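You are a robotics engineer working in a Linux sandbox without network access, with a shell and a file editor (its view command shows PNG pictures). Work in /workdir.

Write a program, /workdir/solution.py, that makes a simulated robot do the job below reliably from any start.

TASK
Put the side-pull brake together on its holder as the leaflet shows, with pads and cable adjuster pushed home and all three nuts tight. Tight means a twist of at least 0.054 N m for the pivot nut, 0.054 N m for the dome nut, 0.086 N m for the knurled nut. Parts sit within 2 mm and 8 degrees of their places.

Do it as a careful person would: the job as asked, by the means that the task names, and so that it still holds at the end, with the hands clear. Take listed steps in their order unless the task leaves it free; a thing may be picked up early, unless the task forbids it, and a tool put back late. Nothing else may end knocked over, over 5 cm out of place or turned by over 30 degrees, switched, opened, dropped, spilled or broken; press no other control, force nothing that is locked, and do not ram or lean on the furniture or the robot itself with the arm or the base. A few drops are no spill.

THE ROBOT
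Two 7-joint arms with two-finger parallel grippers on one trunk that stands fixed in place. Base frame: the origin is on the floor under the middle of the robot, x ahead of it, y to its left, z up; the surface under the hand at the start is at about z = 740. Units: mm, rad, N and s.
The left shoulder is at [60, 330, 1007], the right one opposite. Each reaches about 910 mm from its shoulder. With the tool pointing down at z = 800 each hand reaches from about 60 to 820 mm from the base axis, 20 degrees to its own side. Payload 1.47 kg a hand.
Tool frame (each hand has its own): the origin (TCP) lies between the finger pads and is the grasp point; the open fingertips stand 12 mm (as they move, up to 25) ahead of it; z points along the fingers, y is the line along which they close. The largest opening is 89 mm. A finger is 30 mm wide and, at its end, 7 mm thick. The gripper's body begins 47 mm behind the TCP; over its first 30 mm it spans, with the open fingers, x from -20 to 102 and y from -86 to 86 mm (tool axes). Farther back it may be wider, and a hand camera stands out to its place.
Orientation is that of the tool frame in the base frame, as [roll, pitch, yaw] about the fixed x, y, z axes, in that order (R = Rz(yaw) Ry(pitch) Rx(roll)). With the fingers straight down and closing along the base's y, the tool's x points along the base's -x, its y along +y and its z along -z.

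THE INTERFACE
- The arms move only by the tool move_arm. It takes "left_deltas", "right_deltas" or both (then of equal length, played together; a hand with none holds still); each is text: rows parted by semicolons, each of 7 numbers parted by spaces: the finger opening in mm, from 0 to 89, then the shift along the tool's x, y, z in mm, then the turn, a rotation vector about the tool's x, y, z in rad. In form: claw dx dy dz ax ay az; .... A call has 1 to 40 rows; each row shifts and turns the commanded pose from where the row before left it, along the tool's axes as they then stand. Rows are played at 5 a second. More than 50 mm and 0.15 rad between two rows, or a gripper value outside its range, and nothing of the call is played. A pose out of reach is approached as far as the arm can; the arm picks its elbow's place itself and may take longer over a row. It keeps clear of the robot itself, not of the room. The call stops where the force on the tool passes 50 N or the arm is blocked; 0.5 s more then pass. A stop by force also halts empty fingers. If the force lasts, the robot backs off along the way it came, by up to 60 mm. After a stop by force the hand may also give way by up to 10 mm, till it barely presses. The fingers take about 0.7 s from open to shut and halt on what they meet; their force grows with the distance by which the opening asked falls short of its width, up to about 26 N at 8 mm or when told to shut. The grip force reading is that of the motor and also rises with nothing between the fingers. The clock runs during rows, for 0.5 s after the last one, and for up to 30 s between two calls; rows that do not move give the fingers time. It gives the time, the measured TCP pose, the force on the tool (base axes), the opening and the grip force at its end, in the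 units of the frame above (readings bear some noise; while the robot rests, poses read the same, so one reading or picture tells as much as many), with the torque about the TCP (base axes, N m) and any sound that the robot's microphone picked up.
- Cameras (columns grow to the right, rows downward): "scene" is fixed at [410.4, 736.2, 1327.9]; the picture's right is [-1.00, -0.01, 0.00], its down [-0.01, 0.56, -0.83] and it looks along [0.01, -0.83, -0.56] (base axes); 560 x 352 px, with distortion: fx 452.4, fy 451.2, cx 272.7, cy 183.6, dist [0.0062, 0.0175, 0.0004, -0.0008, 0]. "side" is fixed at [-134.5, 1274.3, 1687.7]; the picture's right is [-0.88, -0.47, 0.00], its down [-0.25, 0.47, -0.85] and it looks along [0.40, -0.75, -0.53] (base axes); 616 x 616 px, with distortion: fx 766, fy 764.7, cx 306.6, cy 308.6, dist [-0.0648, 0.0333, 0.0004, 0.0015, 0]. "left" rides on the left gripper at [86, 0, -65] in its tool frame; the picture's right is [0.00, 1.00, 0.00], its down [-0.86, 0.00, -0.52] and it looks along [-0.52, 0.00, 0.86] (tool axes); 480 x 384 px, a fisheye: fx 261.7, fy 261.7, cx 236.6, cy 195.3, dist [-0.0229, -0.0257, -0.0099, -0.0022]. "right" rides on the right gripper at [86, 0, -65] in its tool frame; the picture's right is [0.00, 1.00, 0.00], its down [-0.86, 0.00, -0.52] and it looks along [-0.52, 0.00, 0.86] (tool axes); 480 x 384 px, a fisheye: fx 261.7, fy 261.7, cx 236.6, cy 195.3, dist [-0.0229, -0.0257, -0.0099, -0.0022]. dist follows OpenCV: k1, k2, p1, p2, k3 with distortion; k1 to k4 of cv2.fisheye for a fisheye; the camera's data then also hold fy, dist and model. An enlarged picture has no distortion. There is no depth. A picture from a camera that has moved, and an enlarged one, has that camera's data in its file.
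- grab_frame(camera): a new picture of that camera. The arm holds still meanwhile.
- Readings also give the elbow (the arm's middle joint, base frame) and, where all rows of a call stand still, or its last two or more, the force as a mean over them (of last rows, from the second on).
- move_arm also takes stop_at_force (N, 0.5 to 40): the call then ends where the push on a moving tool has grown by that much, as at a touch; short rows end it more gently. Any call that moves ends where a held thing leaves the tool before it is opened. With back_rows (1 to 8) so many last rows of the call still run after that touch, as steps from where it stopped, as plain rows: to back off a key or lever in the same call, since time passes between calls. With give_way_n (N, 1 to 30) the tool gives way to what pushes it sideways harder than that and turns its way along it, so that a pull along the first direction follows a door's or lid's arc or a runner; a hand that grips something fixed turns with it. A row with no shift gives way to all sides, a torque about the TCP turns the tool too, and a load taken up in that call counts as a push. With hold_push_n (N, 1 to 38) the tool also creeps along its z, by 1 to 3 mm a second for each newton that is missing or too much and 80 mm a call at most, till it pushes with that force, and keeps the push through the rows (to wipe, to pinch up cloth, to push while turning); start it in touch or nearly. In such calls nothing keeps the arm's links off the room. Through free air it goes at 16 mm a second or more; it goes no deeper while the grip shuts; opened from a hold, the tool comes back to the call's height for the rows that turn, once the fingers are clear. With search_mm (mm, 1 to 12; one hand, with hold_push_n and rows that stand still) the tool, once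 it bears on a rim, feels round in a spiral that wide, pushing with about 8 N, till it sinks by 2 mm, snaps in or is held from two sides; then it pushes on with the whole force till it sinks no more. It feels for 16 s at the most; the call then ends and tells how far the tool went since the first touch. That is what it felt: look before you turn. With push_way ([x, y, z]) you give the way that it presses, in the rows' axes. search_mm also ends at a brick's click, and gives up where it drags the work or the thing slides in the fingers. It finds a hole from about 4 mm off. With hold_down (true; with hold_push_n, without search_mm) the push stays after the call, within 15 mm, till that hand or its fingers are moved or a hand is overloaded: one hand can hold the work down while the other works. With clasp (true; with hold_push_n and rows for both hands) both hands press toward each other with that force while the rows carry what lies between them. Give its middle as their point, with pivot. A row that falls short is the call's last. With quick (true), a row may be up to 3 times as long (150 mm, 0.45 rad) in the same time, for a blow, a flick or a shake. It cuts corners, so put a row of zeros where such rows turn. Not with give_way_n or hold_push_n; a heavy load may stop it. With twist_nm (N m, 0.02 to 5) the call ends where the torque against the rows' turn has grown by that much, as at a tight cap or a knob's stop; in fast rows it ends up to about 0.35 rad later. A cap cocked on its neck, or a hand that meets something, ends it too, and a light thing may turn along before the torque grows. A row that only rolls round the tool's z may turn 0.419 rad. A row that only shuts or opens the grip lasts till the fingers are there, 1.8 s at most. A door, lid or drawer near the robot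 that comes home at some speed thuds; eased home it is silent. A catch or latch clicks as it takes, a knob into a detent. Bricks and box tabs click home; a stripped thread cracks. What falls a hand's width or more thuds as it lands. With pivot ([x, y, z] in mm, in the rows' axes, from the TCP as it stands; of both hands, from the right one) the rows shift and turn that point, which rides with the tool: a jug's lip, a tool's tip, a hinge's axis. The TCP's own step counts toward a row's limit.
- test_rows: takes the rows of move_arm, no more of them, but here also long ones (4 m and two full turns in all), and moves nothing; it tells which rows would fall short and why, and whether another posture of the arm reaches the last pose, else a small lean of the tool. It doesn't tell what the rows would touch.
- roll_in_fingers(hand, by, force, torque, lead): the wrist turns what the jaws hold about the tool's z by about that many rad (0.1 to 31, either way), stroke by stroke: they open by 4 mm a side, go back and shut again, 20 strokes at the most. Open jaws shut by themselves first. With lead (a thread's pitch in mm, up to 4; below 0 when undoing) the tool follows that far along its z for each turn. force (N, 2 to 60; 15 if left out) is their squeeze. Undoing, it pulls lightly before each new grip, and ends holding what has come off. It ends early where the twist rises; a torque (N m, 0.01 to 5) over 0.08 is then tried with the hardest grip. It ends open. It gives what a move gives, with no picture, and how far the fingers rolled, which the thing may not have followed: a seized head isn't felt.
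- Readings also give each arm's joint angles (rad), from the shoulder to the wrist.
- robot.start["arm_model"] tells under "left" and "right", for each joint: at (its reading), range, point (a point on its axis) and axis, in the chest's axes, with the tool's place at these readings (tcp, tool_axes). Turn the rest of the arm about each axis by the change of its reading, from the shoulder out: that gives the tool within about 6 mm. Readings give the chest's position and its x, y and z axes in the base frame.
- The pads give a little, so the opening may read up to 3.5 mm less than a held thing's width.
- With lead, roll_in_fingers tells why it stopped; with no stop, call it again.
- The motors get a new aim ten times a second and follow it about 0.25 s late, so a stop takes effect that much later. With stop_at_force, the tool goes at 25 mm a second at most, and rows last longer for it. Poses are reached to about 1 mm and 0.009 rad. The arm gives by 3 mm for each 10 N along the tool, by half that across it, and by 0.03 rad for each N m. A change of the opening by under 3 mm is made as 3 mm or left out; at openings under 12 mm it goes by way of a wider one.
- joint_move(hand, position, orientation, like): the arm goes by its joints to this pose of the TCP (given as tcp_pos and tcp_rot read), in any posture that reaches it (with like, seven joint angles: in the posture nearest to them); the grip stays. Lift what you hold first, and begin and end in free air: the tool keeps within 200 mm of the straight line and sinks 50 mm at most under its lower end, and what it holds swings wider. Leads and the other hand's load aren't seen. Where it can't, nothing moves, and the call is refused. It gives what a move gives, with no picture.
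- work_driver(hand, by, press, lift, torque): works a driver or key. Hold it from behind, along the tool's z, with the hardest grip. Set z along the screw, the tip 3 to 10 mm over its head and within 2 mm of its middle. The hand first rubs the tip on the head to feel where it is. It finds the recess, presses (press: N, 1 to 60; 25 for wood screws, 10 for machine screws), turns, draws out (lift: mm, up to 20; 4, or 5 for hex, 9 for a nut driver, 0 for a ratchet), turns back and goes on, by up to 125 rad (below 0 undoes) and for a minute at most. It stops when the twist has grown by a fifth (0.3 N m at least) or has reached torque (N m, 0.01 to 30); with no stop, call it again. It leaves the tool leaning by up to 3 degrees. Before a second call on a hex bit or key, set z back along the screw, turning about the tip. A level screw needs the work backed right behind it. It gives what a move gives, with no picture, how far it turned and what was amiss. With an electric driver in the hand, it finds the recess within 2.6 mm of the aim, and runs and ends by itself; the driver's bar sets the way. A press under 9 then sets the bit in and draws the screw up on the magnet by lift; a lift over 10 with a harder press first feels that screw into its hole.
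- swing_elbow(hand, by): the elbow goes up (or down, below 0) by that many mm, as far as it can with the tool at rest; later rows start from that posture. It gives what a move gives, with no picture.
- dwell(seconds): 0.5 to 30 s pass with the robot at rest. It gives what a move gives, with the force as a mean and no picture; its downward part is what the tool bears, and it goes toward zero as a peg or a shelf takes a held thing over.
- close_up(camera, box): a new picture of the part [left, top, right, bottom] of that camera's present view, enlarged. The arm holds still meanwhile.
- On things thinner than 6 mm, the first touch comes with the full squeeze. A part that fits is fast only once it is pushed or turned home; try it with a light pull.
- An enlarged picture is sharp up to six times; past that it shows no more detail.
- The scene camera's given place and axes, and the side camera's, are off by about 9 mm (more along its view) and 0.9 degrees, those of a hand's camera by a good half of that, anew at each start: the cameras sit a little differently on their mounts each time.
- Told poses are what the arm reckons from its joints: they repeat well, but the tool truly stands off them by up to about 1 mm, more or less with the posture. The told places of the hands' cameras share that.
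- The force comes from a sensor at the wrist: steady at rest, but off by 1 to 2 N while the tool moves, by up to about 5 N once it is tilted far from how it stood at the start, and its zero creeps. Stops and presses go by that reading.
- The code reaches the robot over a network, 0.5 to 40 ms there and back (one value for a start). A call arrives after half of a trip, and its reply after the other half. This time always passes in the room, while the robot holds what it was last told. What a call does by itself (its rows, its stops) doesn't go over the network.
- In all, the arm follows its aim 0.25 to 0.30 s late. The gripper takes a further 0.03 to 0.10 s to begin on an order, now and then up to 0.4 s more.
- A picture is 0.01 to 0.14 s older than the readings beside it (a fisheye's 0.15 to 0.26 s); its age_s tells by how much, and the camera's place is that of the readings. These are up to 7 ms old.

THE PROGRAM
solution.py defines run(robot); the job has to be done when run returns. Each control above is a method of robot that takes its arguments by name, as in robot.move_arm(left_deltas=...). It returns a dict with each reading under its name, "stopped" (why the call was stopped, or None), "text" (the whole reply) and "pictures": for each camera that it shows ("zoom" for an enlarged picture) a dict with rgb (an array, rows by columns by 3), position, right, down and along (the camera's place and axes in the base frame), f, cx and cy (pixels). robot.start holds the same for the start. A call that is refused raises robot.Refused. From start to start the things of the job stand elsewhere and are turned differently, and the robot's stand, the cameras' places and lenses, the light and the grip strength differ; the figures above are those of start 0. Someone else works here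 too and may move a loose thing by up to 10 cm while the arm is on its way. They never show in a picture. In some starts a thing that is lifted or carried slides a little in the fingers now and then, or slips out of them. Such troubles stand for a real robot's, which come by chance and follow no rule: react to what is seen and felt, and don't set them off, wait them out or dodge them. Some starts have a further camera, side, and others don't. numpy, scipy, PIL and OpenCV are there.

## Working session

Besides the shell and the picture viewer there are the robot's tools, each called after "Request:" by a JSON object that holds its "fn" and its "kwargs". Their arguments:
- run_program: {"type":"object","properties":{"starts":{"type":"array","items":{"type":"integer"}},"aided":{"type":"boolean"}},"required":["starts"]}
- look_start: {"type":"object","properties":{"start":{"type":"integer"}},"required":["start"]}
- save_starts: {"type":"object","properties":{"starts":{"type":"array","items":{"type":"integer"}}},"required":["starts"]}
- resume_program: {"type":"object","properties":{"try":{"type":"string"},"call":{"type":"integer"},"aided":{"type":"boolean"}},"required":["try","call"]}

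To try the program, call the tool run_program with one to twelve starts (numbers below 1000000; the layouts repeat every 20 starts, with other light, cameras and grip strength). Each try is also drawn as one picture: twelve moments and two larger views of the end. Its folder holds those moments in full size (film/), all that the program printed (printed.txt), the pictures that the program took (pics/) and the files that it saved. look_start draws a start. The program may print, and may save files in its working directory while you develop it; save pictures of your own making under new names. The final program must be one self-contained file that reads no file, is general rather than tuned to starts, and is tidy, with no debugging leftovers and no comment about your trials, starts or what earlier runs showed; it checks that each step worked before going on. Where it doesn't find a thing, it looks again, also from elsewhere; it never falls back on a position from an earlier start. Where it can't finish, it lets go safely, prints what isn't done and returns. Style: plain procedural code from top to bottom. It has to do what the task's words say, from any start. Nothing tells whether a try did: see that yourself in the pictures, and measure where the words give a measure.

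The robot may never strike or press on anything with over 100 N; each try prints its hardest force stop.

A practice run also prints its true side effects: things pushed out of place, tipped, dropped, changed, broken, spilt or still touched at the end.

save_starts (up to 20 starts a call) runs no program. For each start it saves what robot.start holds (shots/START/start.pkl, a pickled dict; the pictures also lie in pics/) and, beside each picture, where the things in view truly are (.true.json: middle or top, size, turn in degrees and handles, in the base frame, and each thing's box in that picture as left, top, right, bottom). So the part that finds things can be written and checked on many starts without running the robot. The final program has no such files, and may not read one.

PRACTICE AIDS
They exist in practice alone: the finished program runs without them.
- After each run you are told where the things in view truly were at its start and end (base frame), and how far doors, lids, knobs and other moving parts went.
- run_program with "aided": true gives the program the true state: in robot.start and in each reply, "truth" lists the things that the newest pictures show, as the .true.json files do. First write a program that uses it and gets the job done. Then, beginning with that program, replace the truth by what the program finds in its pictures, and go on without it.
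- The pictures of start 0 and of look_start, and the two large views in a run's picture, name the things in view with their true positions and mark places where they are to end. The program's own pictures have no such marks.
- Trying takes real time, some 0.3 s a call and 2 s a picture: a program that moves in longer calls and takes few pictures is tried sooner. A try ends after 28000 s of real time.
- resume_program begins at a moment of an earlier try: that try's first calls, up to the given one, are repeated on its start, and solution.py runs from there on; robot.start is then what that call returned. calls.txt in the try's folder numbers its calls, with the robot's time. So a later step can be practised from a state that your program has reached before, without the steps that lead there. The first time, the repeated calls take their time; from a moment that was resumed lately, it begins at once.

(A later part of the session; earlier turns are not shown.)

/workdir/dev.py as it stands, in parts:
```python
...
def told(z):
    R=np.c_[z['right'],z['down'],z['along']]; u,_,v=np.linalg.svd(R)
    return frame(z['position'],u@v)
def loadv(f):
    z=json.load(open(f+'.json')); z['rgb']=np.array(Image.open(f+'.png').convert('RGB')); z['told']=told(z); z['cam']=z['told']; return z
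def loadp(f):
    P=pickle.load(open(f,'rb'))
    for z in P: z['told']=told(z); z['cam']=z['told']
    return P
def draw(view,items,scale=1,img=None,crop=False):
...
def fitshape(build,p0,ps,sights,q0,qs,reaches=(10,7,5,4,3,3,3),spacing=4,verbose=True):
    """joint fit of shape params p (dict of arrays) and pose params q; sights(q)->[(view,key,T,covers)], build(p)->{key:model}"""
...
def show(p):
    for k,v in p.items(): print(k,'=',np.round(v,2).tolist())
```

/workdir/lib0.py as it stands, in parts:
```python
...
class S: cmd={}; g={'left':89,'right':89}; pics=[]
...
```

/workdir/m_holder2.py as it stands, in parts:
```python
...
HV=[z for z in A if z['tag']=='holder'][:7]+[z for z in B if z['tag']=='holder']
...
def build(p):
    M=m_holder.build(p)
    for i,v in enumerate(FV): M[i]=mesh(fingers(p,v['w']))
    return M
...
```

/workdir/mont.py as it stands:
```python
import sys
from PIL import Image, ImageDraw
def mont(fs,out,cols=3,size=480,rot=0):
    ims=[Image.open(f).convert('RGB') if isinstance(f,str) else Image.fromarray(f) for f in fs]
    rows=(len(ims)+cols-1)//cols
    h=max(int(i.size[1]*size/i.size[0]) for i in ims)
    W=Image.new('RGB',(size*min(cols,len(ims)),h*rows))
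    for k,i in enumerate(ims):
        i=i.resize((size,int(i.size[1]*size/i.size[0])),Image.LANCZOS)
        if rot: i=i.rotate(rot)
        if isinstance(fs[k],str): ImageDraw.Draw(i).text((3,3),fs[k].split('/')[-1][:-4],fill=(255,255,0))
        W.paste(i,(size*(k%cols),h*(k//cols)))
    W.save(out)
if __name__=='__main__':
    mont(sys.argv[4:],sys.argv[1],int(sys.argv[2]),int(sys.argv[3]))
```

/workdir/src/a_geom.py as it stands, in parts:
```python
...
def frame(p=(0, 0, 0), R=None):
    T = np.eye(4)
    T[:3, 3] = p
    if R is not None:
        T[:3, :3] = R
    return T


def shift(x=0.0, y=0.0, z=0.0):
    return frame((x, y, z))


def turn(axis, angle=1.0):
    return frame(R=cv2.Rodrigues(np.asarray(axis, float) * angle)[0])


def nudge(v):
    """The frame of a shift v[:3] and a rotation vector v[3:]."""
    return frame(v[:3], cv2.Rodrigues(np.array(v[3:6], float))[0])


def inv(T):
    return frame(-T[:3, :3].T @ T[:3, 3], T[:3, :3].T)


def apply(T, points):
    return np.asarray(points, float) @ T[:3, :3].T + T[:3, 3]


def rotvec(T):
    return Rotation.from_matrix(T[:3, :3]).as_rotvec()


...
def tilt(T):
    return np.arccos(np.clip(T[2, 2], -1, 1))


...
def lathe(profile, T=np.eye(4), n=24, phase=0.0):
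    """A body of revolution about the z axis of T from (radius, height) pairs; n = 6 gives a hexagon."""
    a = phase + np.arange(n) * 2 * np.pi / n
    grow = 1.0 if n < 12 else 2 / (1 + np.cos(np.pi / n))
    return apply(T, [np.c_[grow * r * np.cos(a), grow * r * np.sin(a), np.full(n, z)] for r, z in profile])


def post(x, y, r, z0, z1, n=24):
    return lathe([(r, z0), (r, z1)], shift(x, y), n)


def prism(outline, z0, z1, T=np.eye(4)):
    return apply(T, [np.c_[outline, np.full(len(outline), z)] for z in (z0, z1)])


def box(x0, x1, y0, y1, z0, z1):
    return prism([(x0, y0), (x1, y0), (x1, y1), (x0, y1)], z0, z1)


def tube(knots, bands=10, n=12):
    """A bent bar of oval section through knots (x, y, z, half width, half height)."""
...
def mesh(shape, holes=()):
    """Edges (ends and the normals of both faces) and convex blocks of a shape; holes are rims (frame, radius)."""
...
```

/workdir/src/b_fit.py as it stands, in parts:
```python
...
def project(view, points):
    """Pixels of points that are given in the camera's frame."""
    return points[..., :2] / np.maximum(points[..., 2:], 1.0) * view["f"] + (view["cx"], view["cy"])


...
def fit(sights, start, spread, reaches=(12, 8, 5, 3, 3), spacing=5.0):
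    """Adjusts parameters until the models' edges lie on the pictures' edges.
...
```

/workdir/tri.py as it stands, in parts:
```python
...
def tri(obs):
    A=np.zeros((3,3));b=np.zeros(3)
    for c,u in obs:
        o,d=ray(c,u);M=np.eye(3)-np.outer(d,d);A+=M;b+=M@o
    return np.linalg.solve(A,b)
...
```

View /workdir/pics/a.png

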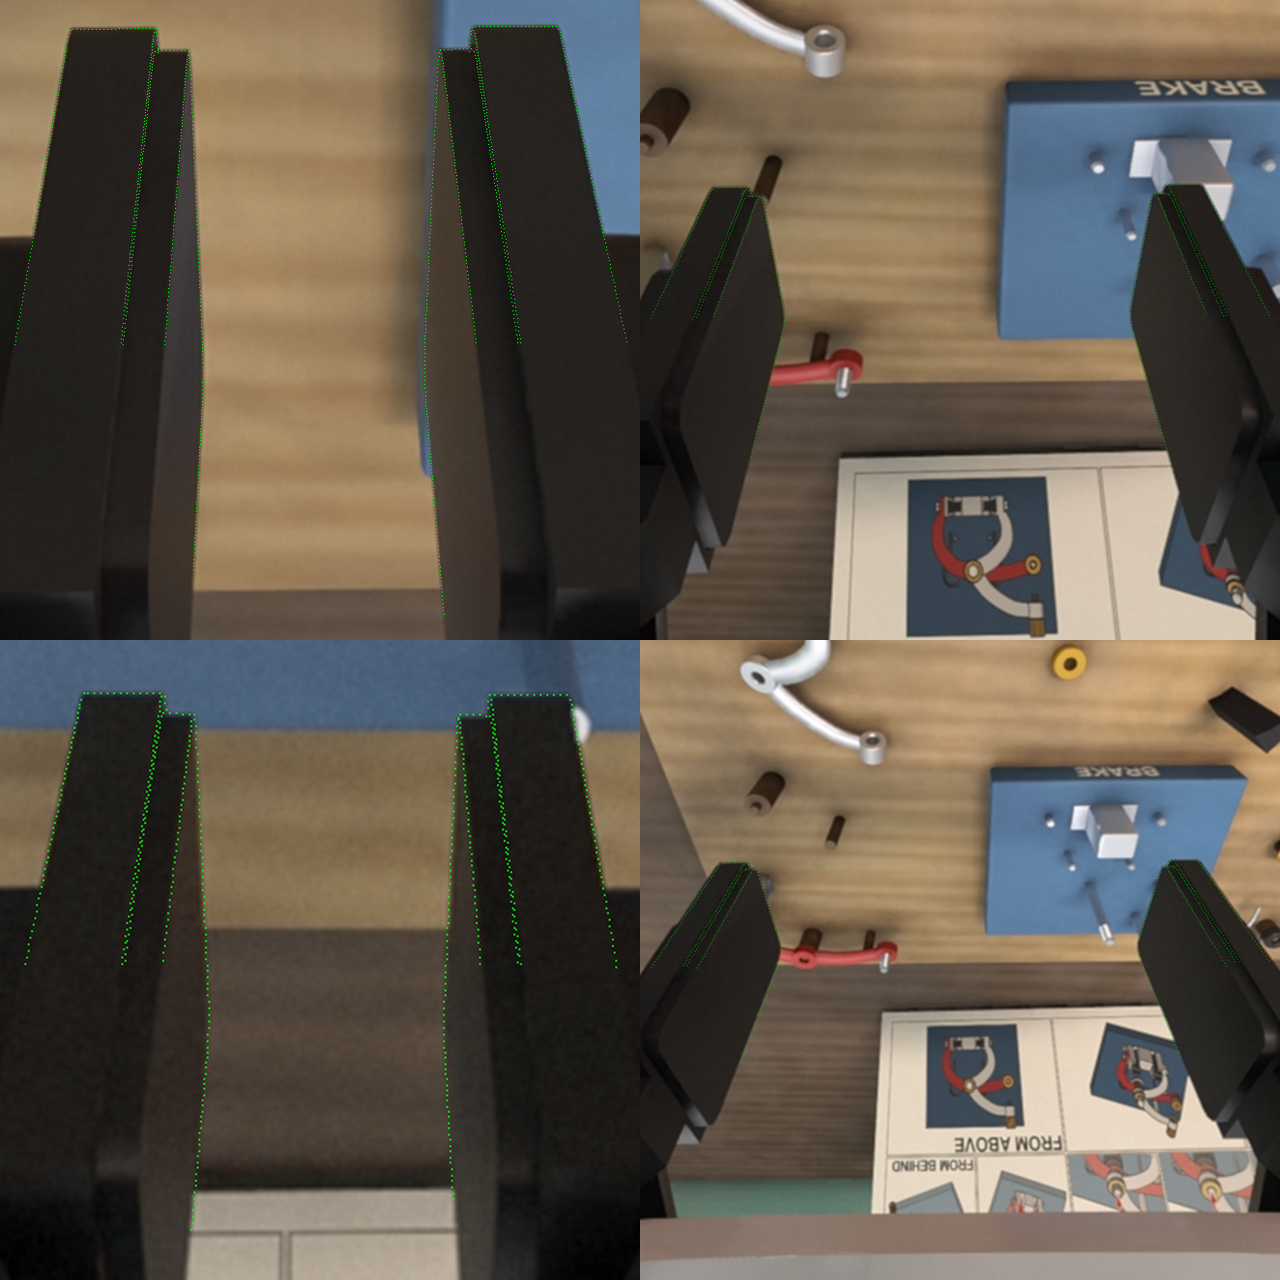

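```bash
cd /workdir; python3 - <<'E'
from dev import *
A=loadp('runs/006_start3/pics.pkl'); B=loadp('runs/007_start3/pics.pkl')
M0=frame([86,0,-65],np.array([[0,-0.8557,-0.5175],[1,0,0],[0,-0.5175,0.8557]]))
for v in A[::2]+B[::3]:
    m=inv(frame(*v['tcp']))@v['told']; print(v['hand'],v['tag'],v['w'],m[:3,3],1000*rotvec(inv(M0)@m))
for s in range(4):
    st=pickle.load(open(f'shots/{s}/start.pkl','rb'))
    for h in('left','right'):
        m=inv(frame(st[h+'_tcp_pos'],Rotation.from_euler('xyz',st[h+'_tcp_rot']).as_matrix()))@told(st['pictures'][h]); print(s,h,m[:3,3],1000*rotvec(inv(M0)@m))
E
```

```text
left holder 88.9 [ 87.94   0.82 -64.09] [-0.44 -0.13  2.05]
left holder 88.9 [ 87.52   0.59 -64.13] [-0.24 -0.84  2.  ]
left holder 88.9 [ 88.14  -0.77 -64.2 ] [ 0.18 -0.36  2.14]
left holder 88.9 [ 88.18  -0.51 -64.34] [ 1.13 -0.66  1.93]
left pegs 88.9 [ 88.1   -0.45 -64.1 ] [-0.16 -0.14  1.39]
left pegs 88.9 [ 87.77   0.68 -64.38] [0.83 0.3  1.45]
left finger 88.9 [ 87.9    0.48 -63.9 ] [ 0.36 -0.45  0.38]
left finger 39.9 [ 87.9    0.48 -63.9 ] [ 0.36 -0.45  0.38]
left finger 16.7 [ 87.9    0.48 -63.9 ] [ 0.36 -0.45  0.38]
right holder 88.9 [ 87.37  -0.06 -65.48] [-0.11 -0.31  1.87]
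right holder 88.9 [ 85.72  -0.44 -65.57] [ 1.84 -1.16  1.02]
right red 88.9 [ 85.65   0.03 -65.58] [ 0.67 -0.62  2.17]
right red 88.9 [ 86.24  -0.41 -65.27] [-0.14 -2.34  1.01]
right red 88.9 [ 86.95  -0.13 -65.45] [ 0.69 -0.61  0.49]
right silver 88.9 [ 86.45  -0.64 -65.48] [ 1.53 -2.12  1.51]
right silver 88.9 [ 85.3   -0.37 -65.18] [ 0.74 -2.14  0.35]
right pad 88.9 [ 85.26   0.47 -65.02] [ 0.44 -1.75  0.  ]
right pad 88.9 [ 86.64  -0.27 -65.85] [ 0.44 -0.44  0.72]
right finger 60.0 [ 86.8   -0.41 -65.64] [-0.11  0.95  1.31]
left hand 14.8 [ 87.6    0.1  -64.32] [ 1.34 -0.5   1.53]
left hand 44.8 [ 87.62   0.04 -64.36] [2.68 0.22 0.34]
0 left [ 86.7    1.04 -65.3 ] [-0.45  0.61 -0.24]
0 right [ 87.1   -0.52 -65.6 ] [ 0.5  -0.09 -0.26]
1 left [ 86.6    0.16 -65.3 ] [-1.08 -0.15 -0.22]
1 right [ 86.4  -0.6 -65.6] [-1.66  0.33  0.28]
2 left [ 86.77   0.82 -65.27] [ 1.78  0.53 -1.2 ]
2 right [ 87.33  -0.61 -65.63] [ 1.5  -1.11 -1.82]
3 left [ 87.73   0.6  -64.13] [ 0.25 -0.63  1.85]
3 right [ 87.1   -0.58 -65.5 ] [1.08 0.24 1.15]
```

```bash
cd /workdir; cat > t1.py <<'E'
from m_holder2 import *
p=dict(p0); p.update(plate=[-75,47,-62,74,15.5],bolt=[2.95,60,2,1],post1=[-.46,42.19,3.54,32.46],post2=[27.74,34.13,3.48,40.42],stop=[-52.19,30.15,1.91,23.34,1.82,.8],sp=[-26.1,16.57,1.83,29.71,1.45,1],block=[-59.95,-44.27,9.06,41.71],foot=[-60.26,-44.13,17.1,17.58])
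M=m_holder.build(p)['h']; D3=pickle.load(open('D3.pkl','rb'))
M0=frame([86,0,-65],np.array([[0,-0.8557,-0.5175],[1,0,0],[0,-0.5175,0.8557]]))
for h in('left','right'):
  V=[v for v in HV if v['hand']==h]
  for name,f in(('cam',lambda v:v['told']),('tcp',lambda v:frame(*v['tcp'])@M0)):
    s=lambda q:[(v,M,inv(f(v)@D3[h]@nudge(q[:6]))@shift(*q[6:9])@turn(Z,q[9]),()) for v in V]
    q,ql=fit(s,np.r_[np.zeros(6),585,-70,750,0],[5,5,5,.01,.01,.01,3,3,3,.01],(12,8,5,3,3,3))
    res=[]
    for v,_,T,_ in s(q):
        qq,_=fit(lambda q:[(v,M,T@shift(*q),())],np.zeros(3),[1,1,1],(4,3,3)); res.append(qq)
    print(h,name,q*[1,1,1,1e3,1e3,1e3,1,1,1,1e3],round(ql,3),np.std(res,0))
  for v in V: print(v['told'][:3,3]-(frame(*v['tcp'])@M0)[:3,3],1000*rotvec(v['told']@inv(frame(*v['tcp'])@M0)))
E
python3 t1.py
```

```text
left cam [ -0.62   1.28  -0.71   3.29   2.3   -1.06 584.36 -69.25 750.6    3.56] 0.747 [0.18 0.22 0.19]
left tcp [ -0.67  -1.14  -0.46   4.05   2.59  -0.85 584.26 -70.02 749.84   4.88] 0.711 [0.16 0.34 0.2 ]
[-1.94  0.82 -0.91] [ 0.95 -0.44 -1.82]
[-0.95  0.64 -1.41] [ 0.53  0.74 -2.29]
[-1.31 -0.97 -0.87] [ 0.38  0.13 -2.15]
[ 0.7  -1.35 -0.87] [ 0.67 -0.35 -0.17]
[ 2.22  0.47 -0.8 ] [-0.81 -0.07 -2.01]
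[2.25 0.55 0.66] [-1.14 -1.64 -3.66]
[ 1.17  1.57 -1.28] [-0.1  -1.51 -1.77]
right cam [ -0.06  -1.64   1.04  -4.43   0.62  -0.71 584.87 -70.04 750.35   0.86] 0.711 [0.43 0.18 0.32]
right tcp [  0.42  -2.25   0.9   -4.39  -1.91  -0.53 585.66 -69.91 749.35   1.55] 0.707 [0.34 0.15 0.43]
[-1.37 -0.06  0.47] [ 0.71 -0.11 -1.76]
[-1.01 -0.29  0.17] [ 0.34 -0.71 -1.67]
[-0.72  0.34  0.6 ] [-0.06  0.69 -2.27]
[-0.52 -0.06  0.57] [ 1.87 -0.34 -1.47]
[-0.51  0.04  0.5 ] [-0.51 -0.27 -2.32]
[-0.49 -0.36  0.57] [ 0.37  0.06 -2.3 ]
```

```bash
cd /workdir; cat > t1.py <<'E'
from dev import *
A=loadp('runs/006_start3/pics.pkl'); B=loadp('runs/007_start3/pics.pkl')
M0=frame([86,0,-65],np.array([[0,-0.8557,-0.5175],[1,0,0],[0,-0.5175,0.8557]]))
for h in('left','right'):
    V=[v for v in A+B if v['hand']==h and v['tag']!='finger']
    J=np.concatenate([np.c_[np.eye(3),v['tcp'][1]] for v in V]); y=np.concatenate([v['told'][:3,3]-v['tcp'][0] for v in V])
    x=np.linalg.lstsq(J,y,rcond=None)[0]; print(h,x,(J@x-y).reshape(-1,3).std(0))
    y=np.concatenate([1000*rotvec(v['told']@inv(frame(*v['tcp'])@M0)) for v in V])
    x=np.linalg.lstsq(J,y,rcond=None)[0]; print(h,x,(J@x-y).reshape(-1,3).std(0))
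    if h=='right':
        for v,yy in list(zip(V,y.reshape(-1,3)))[:14]: print(Rotation.from_matrix(v['tcp'][1]).as_euler('xyz'),v['told'][:3,3]-v['tcp'][0]-v['tcp'][1]@[86.2,0,-65.5],yy)
E
python3 t1.py
```

```text
left [  0.12   0.64   0.55  87.93   0.05 -63.65] [0.16 0.15 0.16]
left [ 0.28 -0.25 -2.25 -0.43  0.49 -0.61] [0.46 0.71 0.72]
right [ -0.75  -0.16   0.8   86.32   0.03 -64.67] [0.18 0.18 0.15]
right [ 0.24 -0.   -1.99 -0.05  0.39 -0.15] [0.61 0.5  0.59]
[ 3.14  0.   -3.14] [-1.17 -0.06 -0.03] [ 0.71 -0.11 -1.76]
[ 3.14  0.5  -3.14] [-0.6  -0.29 -0.18] [ 0.34 -0.71 -1.67]
[-3.14  0.    2.14] [-0.61  0.17  0.1 ] [-0.06  0.69 -2.27]
[3.14 0.   1.14] [-0.6  -0.25  0.07] [ 1.87 -0.34 -1.47]
[3.14 0.   0.14] [-0.71  0.01  0.  ] [-0.51 -0.27 -2.32]
[-3.14 -0.5   0.15] [-0.43 -0.34  0.04] [ 0.37  0.06 -2.3 ]
[-3.14 -0.3   0.14] [-0.53 -0.11 -0.09] [ 0.17 -0.64 -2.25]
[ 3.14 -0.    1.14] [-0.91  0.04 -0.04] [-0.04 -0.16 -1.54]
[3.14 0.3  2.14] [-0.74 -0.13 -0.4 ] [ 0.01  0.03 -1.74]
[-3.14  0.6   2.64] [-0.11 -0.41 -0.21] [-0.12 -0.1  -2.55]
[ 3.14  0.61 -2.84] [-0.2   0.04  0.06] [ 0.03  1.44 -2.01]
[ 3.14 -0.   -3.14] [-1.03  0.36 -0.07] [ 0.84 -0.33 -2.92]
[ 3.14 -0.05  3.14] [-0.75 -0.13 -0.01] [-0.3   0.69 -0.71]
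[ 3.14 -0.49  3.14] [-1.56 -0.17  0.16] [ 0.86  0.3  -2.15]
```

```bash
cd /workdir; cat > m_red.py <<'E'
from dev import *
B=loadp('runs/007_start3/pics.pkl'); D3=pickle.load(open('D3.pkl','rb'))
V=[z for z in B if z['tag']=='red']+[loadv(f'runs/004_start3/pics/{n}_zoom') for n in('035','037','040')]
for v in V: v['cam']=v['told']@D3['right']@nudge([-.06,-1.64,1.04,-.00443,.00062,-.00071])
def shoe(p,s):
    # s=-1: red (back wall toward -y)
    xc,yb,t,hw,z0,z1=p['shoe']; yl,hl,tl=p['lip']
    sh=[box(xc-hw,xc+hw,*sorted([s*yb,s*(yb-t)]),z0,z1)]
    for k in(-1,1):
        sh.append(prism([(xc+k*hw,s*(yb-t)),(xc+k*(hl+tl),s*yl),(xc+k*hl,s*yl),(xc+k*(hw-tl),s*(yb-t))],z0,z1))
    a=p['plate']; sh.append(box(a[0],a[1],*sorted([s*yb,s*a[2]]),a[3],a[4]))
    n=p['nut']; sh.append(lathe([(n[0],a[2]),(n[0],n[1])],shift(n[2],0,n[3])@turn(X,-s*np.pi/2),6,n[4]))
    return sh
p0=dict(hub=[8.,6,3.3],end=[-3.7,58,6.5,0,6],stud=[2.5,17,1.8,.8],shoe=[-52.3,26.8,2,8.3,-15.5,18.5],lip=[18.5,4.9,1.6],plate=[-60,-44,30,-3,9],nut=[4,34,-52.3,3,np.pi/6],
 t1=[[-1.5,-5,3,6.5,3],[-9,-18.5,3,6.3,3],[-21,-29,3,5.5,3],[-35,-31,3,4.7,3],[-46,-28.5,3,3.5,3]],t2=[[.5,5,3,5.5,2.7],[1.3,21,3,5.5,2.7],[0,37,3,5,2.7],[-3,54,3,4,2.7]])
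def build(p):
    h=p['hub'];e=p['end'];s=p['stud']
    sh=[post(0,0,h[0],0,h[1]),post(*e[:3],e[3],e[4]),lathe([(s[0],e[4]),(s[0],s[1]-s[3]),(s[2],s[1])],shift(*e[:2]),16),tube(p['t1']),tube(p['t2'],6)]+shoe(p,-1)
    return {'m':mesh(sh,[(shift(0,0,h[1]),h[2])])}
def sights(q): return [(v,'m',inv(v['cam']@shift(*q[6+3*i:9+3*i]))@shift(*q[:3])@turn(q[3:6]),()) for i,v in enumerate(V)]
if __name__=='__main__':
    M=build(p0)['m']
    q0=np.r_[650,-253,766,0,0,0,np.zeros(3*len(V))]; qs=np.r_[5,5,5,1e-6,1e-6,1e-6,np.full(3*len(V),.25)]
    q,ql=fit(lambda q:[(v,M,T,c) for v,_,T,c in sights(q)],q0,qs,(30,25,18,12,8)); print(q[:6],ql); q[6:]=0
    tp=np.array([.7,.7,1,1,1])
    p,q=fitshape(build,p0,{'*':1.,'t1':tp,'t2':tp,'nut':[1,1,1,1,.01]},sights,q,qs,(9,8,7,6,5,4,3,3))
    show(p); print(q[:6]); print(q[6:].reshape(-1,3).std(0))
    M=build(p)['m']; S=sights(q)
    mont([draw(v,[(M,T)],2,crop=True) for v,_,T,_ in [S[i] for i in (1,3,7,8)]],'pics/a.png',2,720)
E
time python3 m_red.py
```

```text
[ 649.95 -255.71  764.73   -0.     -0.     -0.  ] 0.28284454177203155
9 quality 0.548 med 0.83 6295
8 quality 0.663 med 0.48 6951
7 quality 0.646 med 0.49 7584
6 quality 0.661 med 0.44 7608
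5 quality 0.666 med 0.42 7564
4 quality 0.662 med 0.42 7581
3 quality 0.652 med 0.42 7581
3 quality 0.649 med 0.43 7598
hub = [8.92, 5.58, 2.89]
end = [-4.28, 56.55, 7.5, 0.18, 6.05]
stud = [2.95, 17.1, 2.02, 1.38]
shoe = [-52.3, 25.98, 0.01, 8.03, -16.17, 18.09]
lip = [17.53, 4.65, 0.06]
plate = [-60.06, -43.51, 30.37, -2.76, 7.44]
nut = [4.12, 34.56, -52.37, 3.28, 0.52]
t1 = [[-1.37, -5.23, 3.26, 6.5, 3.15], [-6.64, -20.03, 3.48, 6.53, 2.94], [-20.18, -31.17, 3.49, 5.88, 2.81], [-35.3, -32.12, 3.31, 5.08, 2.41], [-45.85, -28.14, 3.1, 4.0, 2.88]]
t2 = [[-0.19, 5.18, 2.86, 6.46, 2.83], [1.65, 21.27, 3.19, 6.05, 2.86], [0.33, 36.84, 3.1, 5.67, 2.58], [-3.4, 53.96, 2.83, 5.42, 2.6]]
[ 649.73 -255.54  764.75   -0.     -0.     -0.  ]
[0.35 0.29 0.06]
real	0m4.957s
user	0m6.212s
sys	0m0.224s
```

View /workdir/pics/a.png

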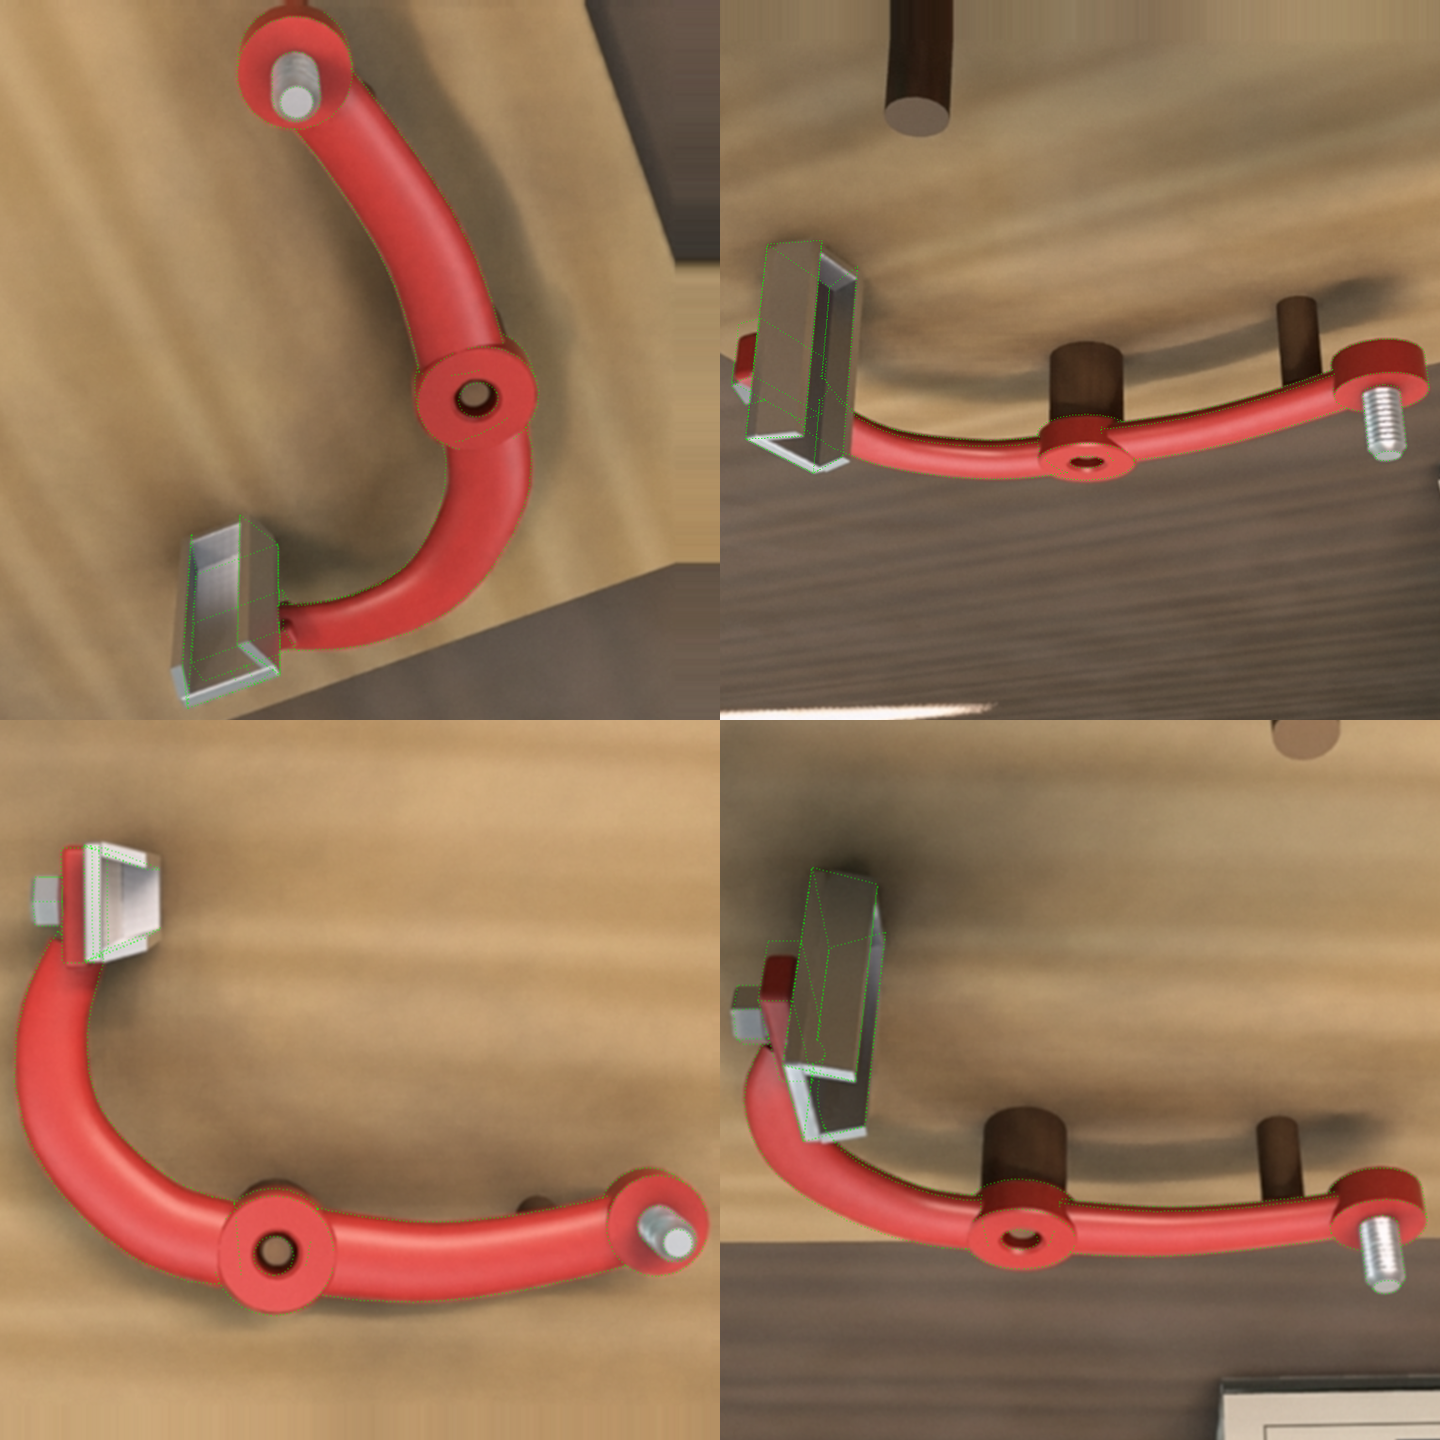

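```bash
cd /workdir; cat >> dev.py <<'E'
def rect(view,T,half,n=480,grid=2):
    g=(np.arange(n)+.5)/n*2*half-half; xx,yy=np.meshgrid(g,-g)
    uv=project(view,apply(T,np.stack([xx,yy,0*xx],-1))).astype(np.float32)
    im=cv2.remap(view['rgb'],uv,None,cv2.INTER_CUBIC)
    if grid:
      for a in np.arange(-(half//grid)*grid,half,grid):
        for b in np.arange(-(half//grid)*grid,half,grid):
            i=int((half-b)/2/half*n); j=int((a+half)/2/half*n)
            im[i:i+2,j:j+2]=(255,0,255) if a==0 or b==0 else (0,255,0)
    return im
E
cat > m_silver.py <<'E'
from dev import *
import m_red
from tri import tri
B=loadp('runs/007_start3/pics.pkl'); D3=pickle.load(open('D3.pkl','rb'))
V=[loadv(f'runs/004_start3/pics/{n}_zoom') for n in('042','044','047')]+[z for z in B if z['tag']=='silver']
DR=D3['right']@nudge([-.06,-1.64,1.04,-.00443,.00062,-.00071])
for v in V: v['cam']=v['told']@DR
def c(v): return dict(position=v['cam'][:3,3],right=v['cam'][:3,0],down=v['cam'][:3,1],along=v['cam'][:3,2],f=v['f'],cx=v['cx'],cy=v['cy'])
p0=dict(hub=[9.,6,3.3],barrel=[57.,3,6,26,38,3.2],shoe=[-52.2,26,2.3,8,-24,10],lip=[17.5,4.6,1.6],plate=[-60,-44,30.3,-1,7],nut=[4.1,34.5,-52.3,3,np.pi/6],
 t1=[[-1.37,5.23,3,6.5,3],[-6.64,20.03,3,6.53,3],[-20.18,31.17,3,5.88,2.8],[-35.3,32.12,3,5.08,2.6],[-45.85,28.14,3,4.0,2.6]],t2=[[3.5,3.5,3,6.3,2.8],[17,17,3,6,2.8],[27,34,3,5.6,2.6],[32,52,3,5,2.6]])
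def build(p):
    h=p['hub'];b=p['barrel']; F=shift(0,b[0],b[1])@turn(Y,np.pi/2)
    sh=[post(0,0,h[0],0,h[1]),lathe([(b[2],b[3]),(b[2],b[4])],F),tube(p['t1']),tube(p['t2'],6)]+m_red.shoe(p,1)
    return {'m':mesh(sh,[(shift(0,0,h[1]),h[2]),(F@shift(z=b[4]),b[5]),(F@shift(z=b[3])@turn(X,np.pi),b[5])])}
def sights(q): return [(v,'m',inv(v['cam']@shift(*q[6+3*i:9+3*i]))@T0@nudge(q[:6]),()) for i,v in enumerate(V)]
W=np.array([tri([(c(V[i]),u) for i,u in o]) for o in ([(0,(124,265)),(1,(124,259)),(2,(135,122))],[(0,(320,394)),(1,(306,326)),(2,(175,281))],[(0,(207,57)),(1,(201,243))],[(0,(203,106)),(2,(343,185))])])
Lm=np.array([[0,0,6],[26,57,3],[-57.6,17.5,10],[-46.8,17.5,10]])
R,_=Rotation.align_vectors(W-W.mean(0),Lm-Lm.mean(0)); T0=frame(W.mean(0)-R.apply(Lm.mean(0)),R.as_matrix())
if __name__=='__main__':
    print(apply(inv(T0),W),np.degrees(tilt(T0)))
    M=build(p0)['m']
    q0=np.zeros(6+3*len(V)); qs=np.r_[3,3,3,.05,.05,.05,np.full(3*len(V),.25)]
    q,ql=fit(lambda q:[(v,M,T,c) for v,_,T,c in sights(q)],q0,qs,(20,18,12,8)); print(q[:6],ql); q[6:]=0
    tp=np.array([1,1,1,.7,.7])
    p,q=fitshape(build,p0,{'*':1.5,'t1':tp*.5,'t2':tp,'nut':[1,1,1,1,.01],'shoe':[.02,.3,1e-9,.3,2,2],'lip':[.3,.3,1e-9]},sights,q,qs,(14,12,9,8,7,6,5,4,3,3))
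    show(p); print(q[:6]); print(q[6:].reshape(-1,3).std(0))
    M=build(p)['m']; S=sights(q)
    ims=[draw(v,[(M,T)],2,crop=True) for v,_,T,_ in [S[i] for i in (0,1,2,6)]]
    v=m_red.V[7]; ims.append(rect(v,inv(v['cam'])@shift(649.73-52.3,-255.54-22,764.75+18.1),12))
    v=[z for z in B if z['tag']=='pad'][-1]; v['cam']=v['told']@DR; ims.append(rect(v,inv(v['cam'])@shift(473,-12,791)@turn(Z,np.radians(-47)),12))
    mont(ims,'pics/a.png',3,520)
E
time python3 m_silver.py
```

```text
[[  0.53  -0.25   6.17]
 [ 24.51  56.3    3.22]
 [-57.68  18.03  11.46]
 [-45.76  17.92   8.15]] 25.59529840078414
[ 2.04 -0.42  0.89 -0.03 -0.05  0.01] 0.37499866692293315
14 quality 0.496 med 1.04 6667
12 quality 0.579 med 0.77 6753
9 quality 0.611 med 0.70 6744
8 quality 0.615 med 0.70 6739
7 quality 0.619 med 0.69 6747
6 quality 0.625 med 0.67 6734
5 quality 0.622 med 0.67 6732
4 quality 0.618 med 0.66 6747
3 quality 0.603 med 0.68 6743
3 quality 0.594 med 0.72 6724
hub = [8.95, 5.41, 3.11]
barrel = [56.35, 2.54, 6.73, 24.04, 35.82, 3.73]
shoe = [-52.2, 26.19, 2.3, 7.96, -23.72, 9.72]
lip = [17.58, 4.81, 1.6]
plate = [-59.84, -42.39, 30.38, -0.76, 6.22]
nut = [4.02, 34.62, -52.19, 2.95, 0.52]
t1 = [[-1.72, 5.08, 2.89, 6.52, 2.98], [-8.62, 18.74, 2.79, 6.49, 2.95], [-20.42, 30.84, 3.2, 5.75, 2.64], [-35.3, 32.6, 3.03, 4.89, 2.36], [-45.8, 28.01, 3.07, 3.98, 2.58]]
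t2 = [[3.26, 2.82, 2.91, 6.65, 3.04], [17.91, 16.39, 2.87, 6.06, 2.89], [27.06, 33.79, 3.02, 5.72, 2.6], [30.19, 52.04, 2.6, 5.18, 2.67]]
[ 2.54 -0.17  0.68 -0.03 -0.04  0.01]
[0.37 0.36 0.08]
real	0m5.159s
user	0m6.605s
sys	0m0.239s
```

View /workdir/pics/a.png

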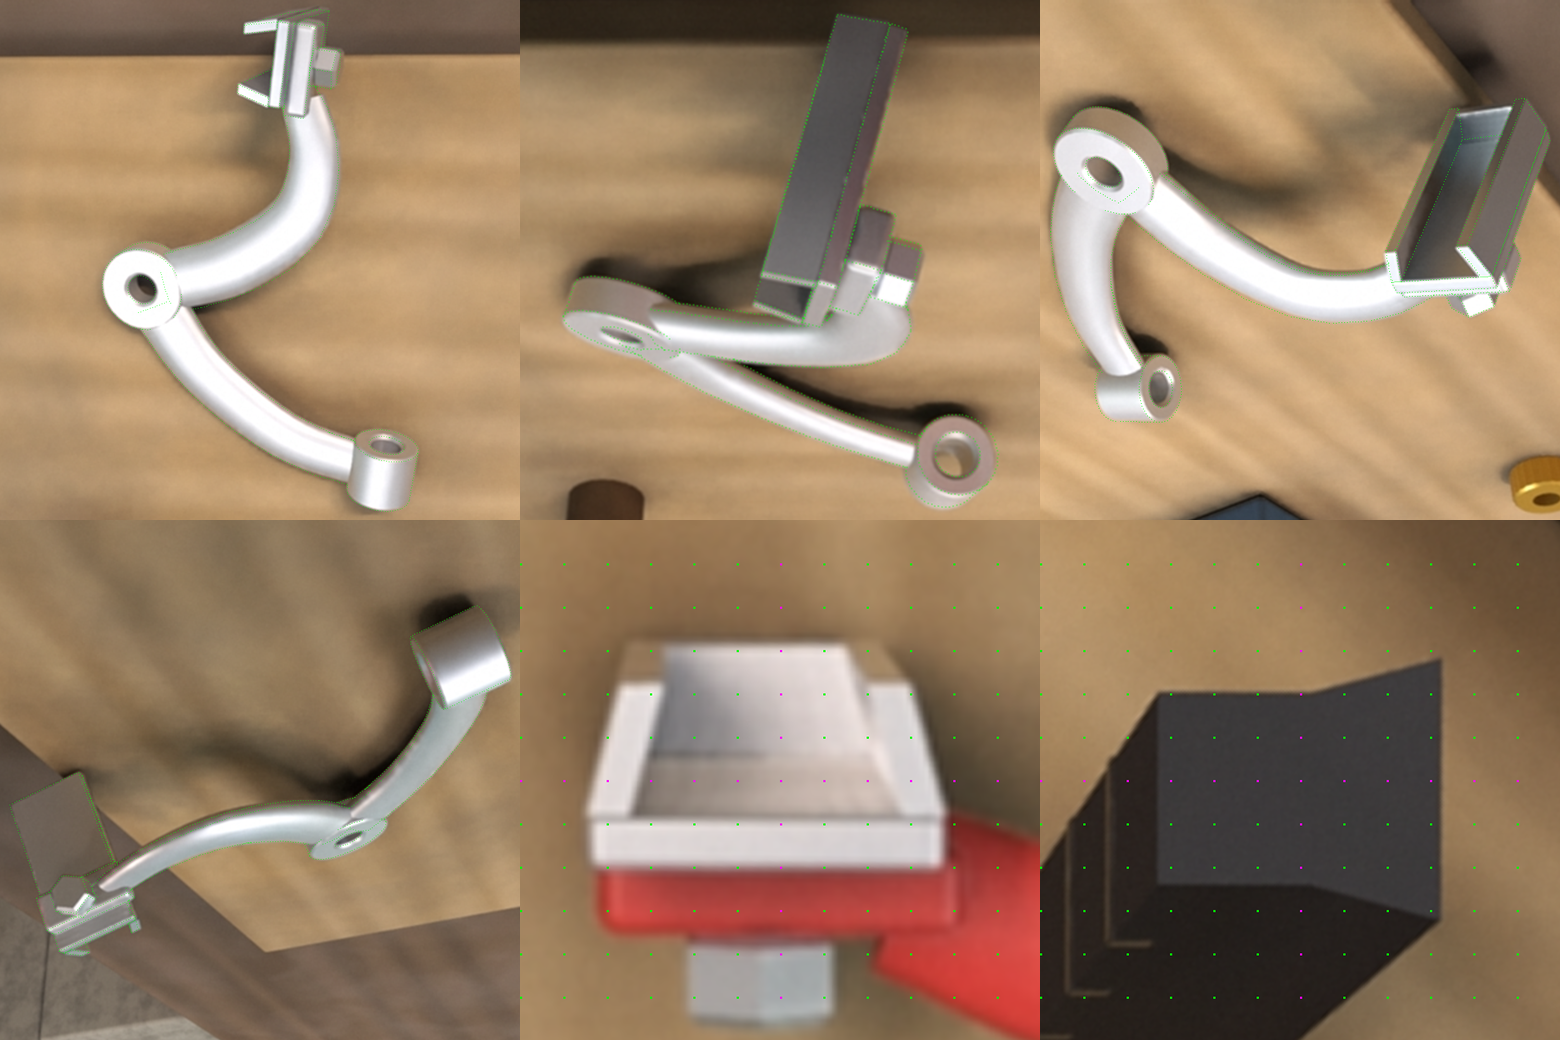

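```bash
cd /workdir
grep -A1 -E "^left |^right |^goto" runs/007_start3/log.txt | grep "^goto" | awk '{print}' | python3 -c "
import sys,re
for l in sys.stdin:
    m=re.search(r'err \[([^]]*)\] \[([^]]*)\]',l); e=[float(x) for x in m[1].split()]
    if max(map(abs,e))>3: print(re.sub(' +',' ',l[:90]))
"; cat > m_small.py <<'E'
from dev import *
A=loadp('runs/006_start3/pics.pkl'); D3=pickle.load(open('D3.pkl','rb'))
DL=D3['left']@nudge([-.62,1.28,-.71,.00329,.0023,-.00106])
V=[z for z in A if z['tag']=='pegs']+[loadv(f'runs/004_start3/pics/{n}_zoom') for n in('017','019','021','024','031','003')]
for v in V: v['cam']=v['told']@DL
H=shift(584.4,-69.3,750)
ims=[rect(V[1],inv(V[1]['cam'])@H@shift(58,140,11),40,600,5),rect(V[6],inv(V[6]['cam'])@H@shift(-143,215,6.5),20,600,2)]
# whole board from the start picture
v=loadv('runs/006_start3/pics/'+sorted(f for f in __import__('os').listdir('runs/006_start3/pics') if 'zoom.png' in f)[12][:-4]); v['cam']=v['told']@DL
ims.append(rect(V[0],inv(V[0]['cam'])@H@shift(-60,170,4),100,600,10))
mont(ims,'pics/a.png',3,600)
E
python3 m_small.py
```

```text
goto right 78.4 [ 652.6 -242. 893.1] err [-50.9 -0.6 0.2] [ 1. -399. -2.] [0.1, -
goto right 92.6 [ 519.9 -203.7 862.7] err [-28.3 48.6 -4.8] [-49. 58. 743.] [-0.1, -0.
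goto right 93.6 [ 495.1 -269.8 862.7] err [ -5.2 106.6 -2.6] [ -14. 72. 1626.] [0.0, -
goto right 96.2 [ 429.1 -274.5 869.5] err [34.9 64.9 -6.1] [ 56. 112. 1549.] [-0.1, -0.
goto right 97.0 [484.5 -25.2 878.1] err [ -21.4 -179.5 -14.9] [159. 355. 521.] [-0.1, -0.
goto right 97.8 [520.6 -5.2 868.2] err [ -55.4 -189.8 -5.1] [ -51. 78. -435.] [-0.2, 
goto right 99.2 [496.9 40.2 862.9] err [ -25.3 -177. -1.6] [ -26. -43. -1073.] [-0.
goto right 101.4 [441.9 36.4 862.9] err [ 17.3 -107.1 0.9] [ 4. -38. -1268.] [-0
goto right 108.3 [508.5 -12. 873.6] err [-30.4 -0.9 -3.1] [ 1. -285. 4.] [-0.4, -0
```

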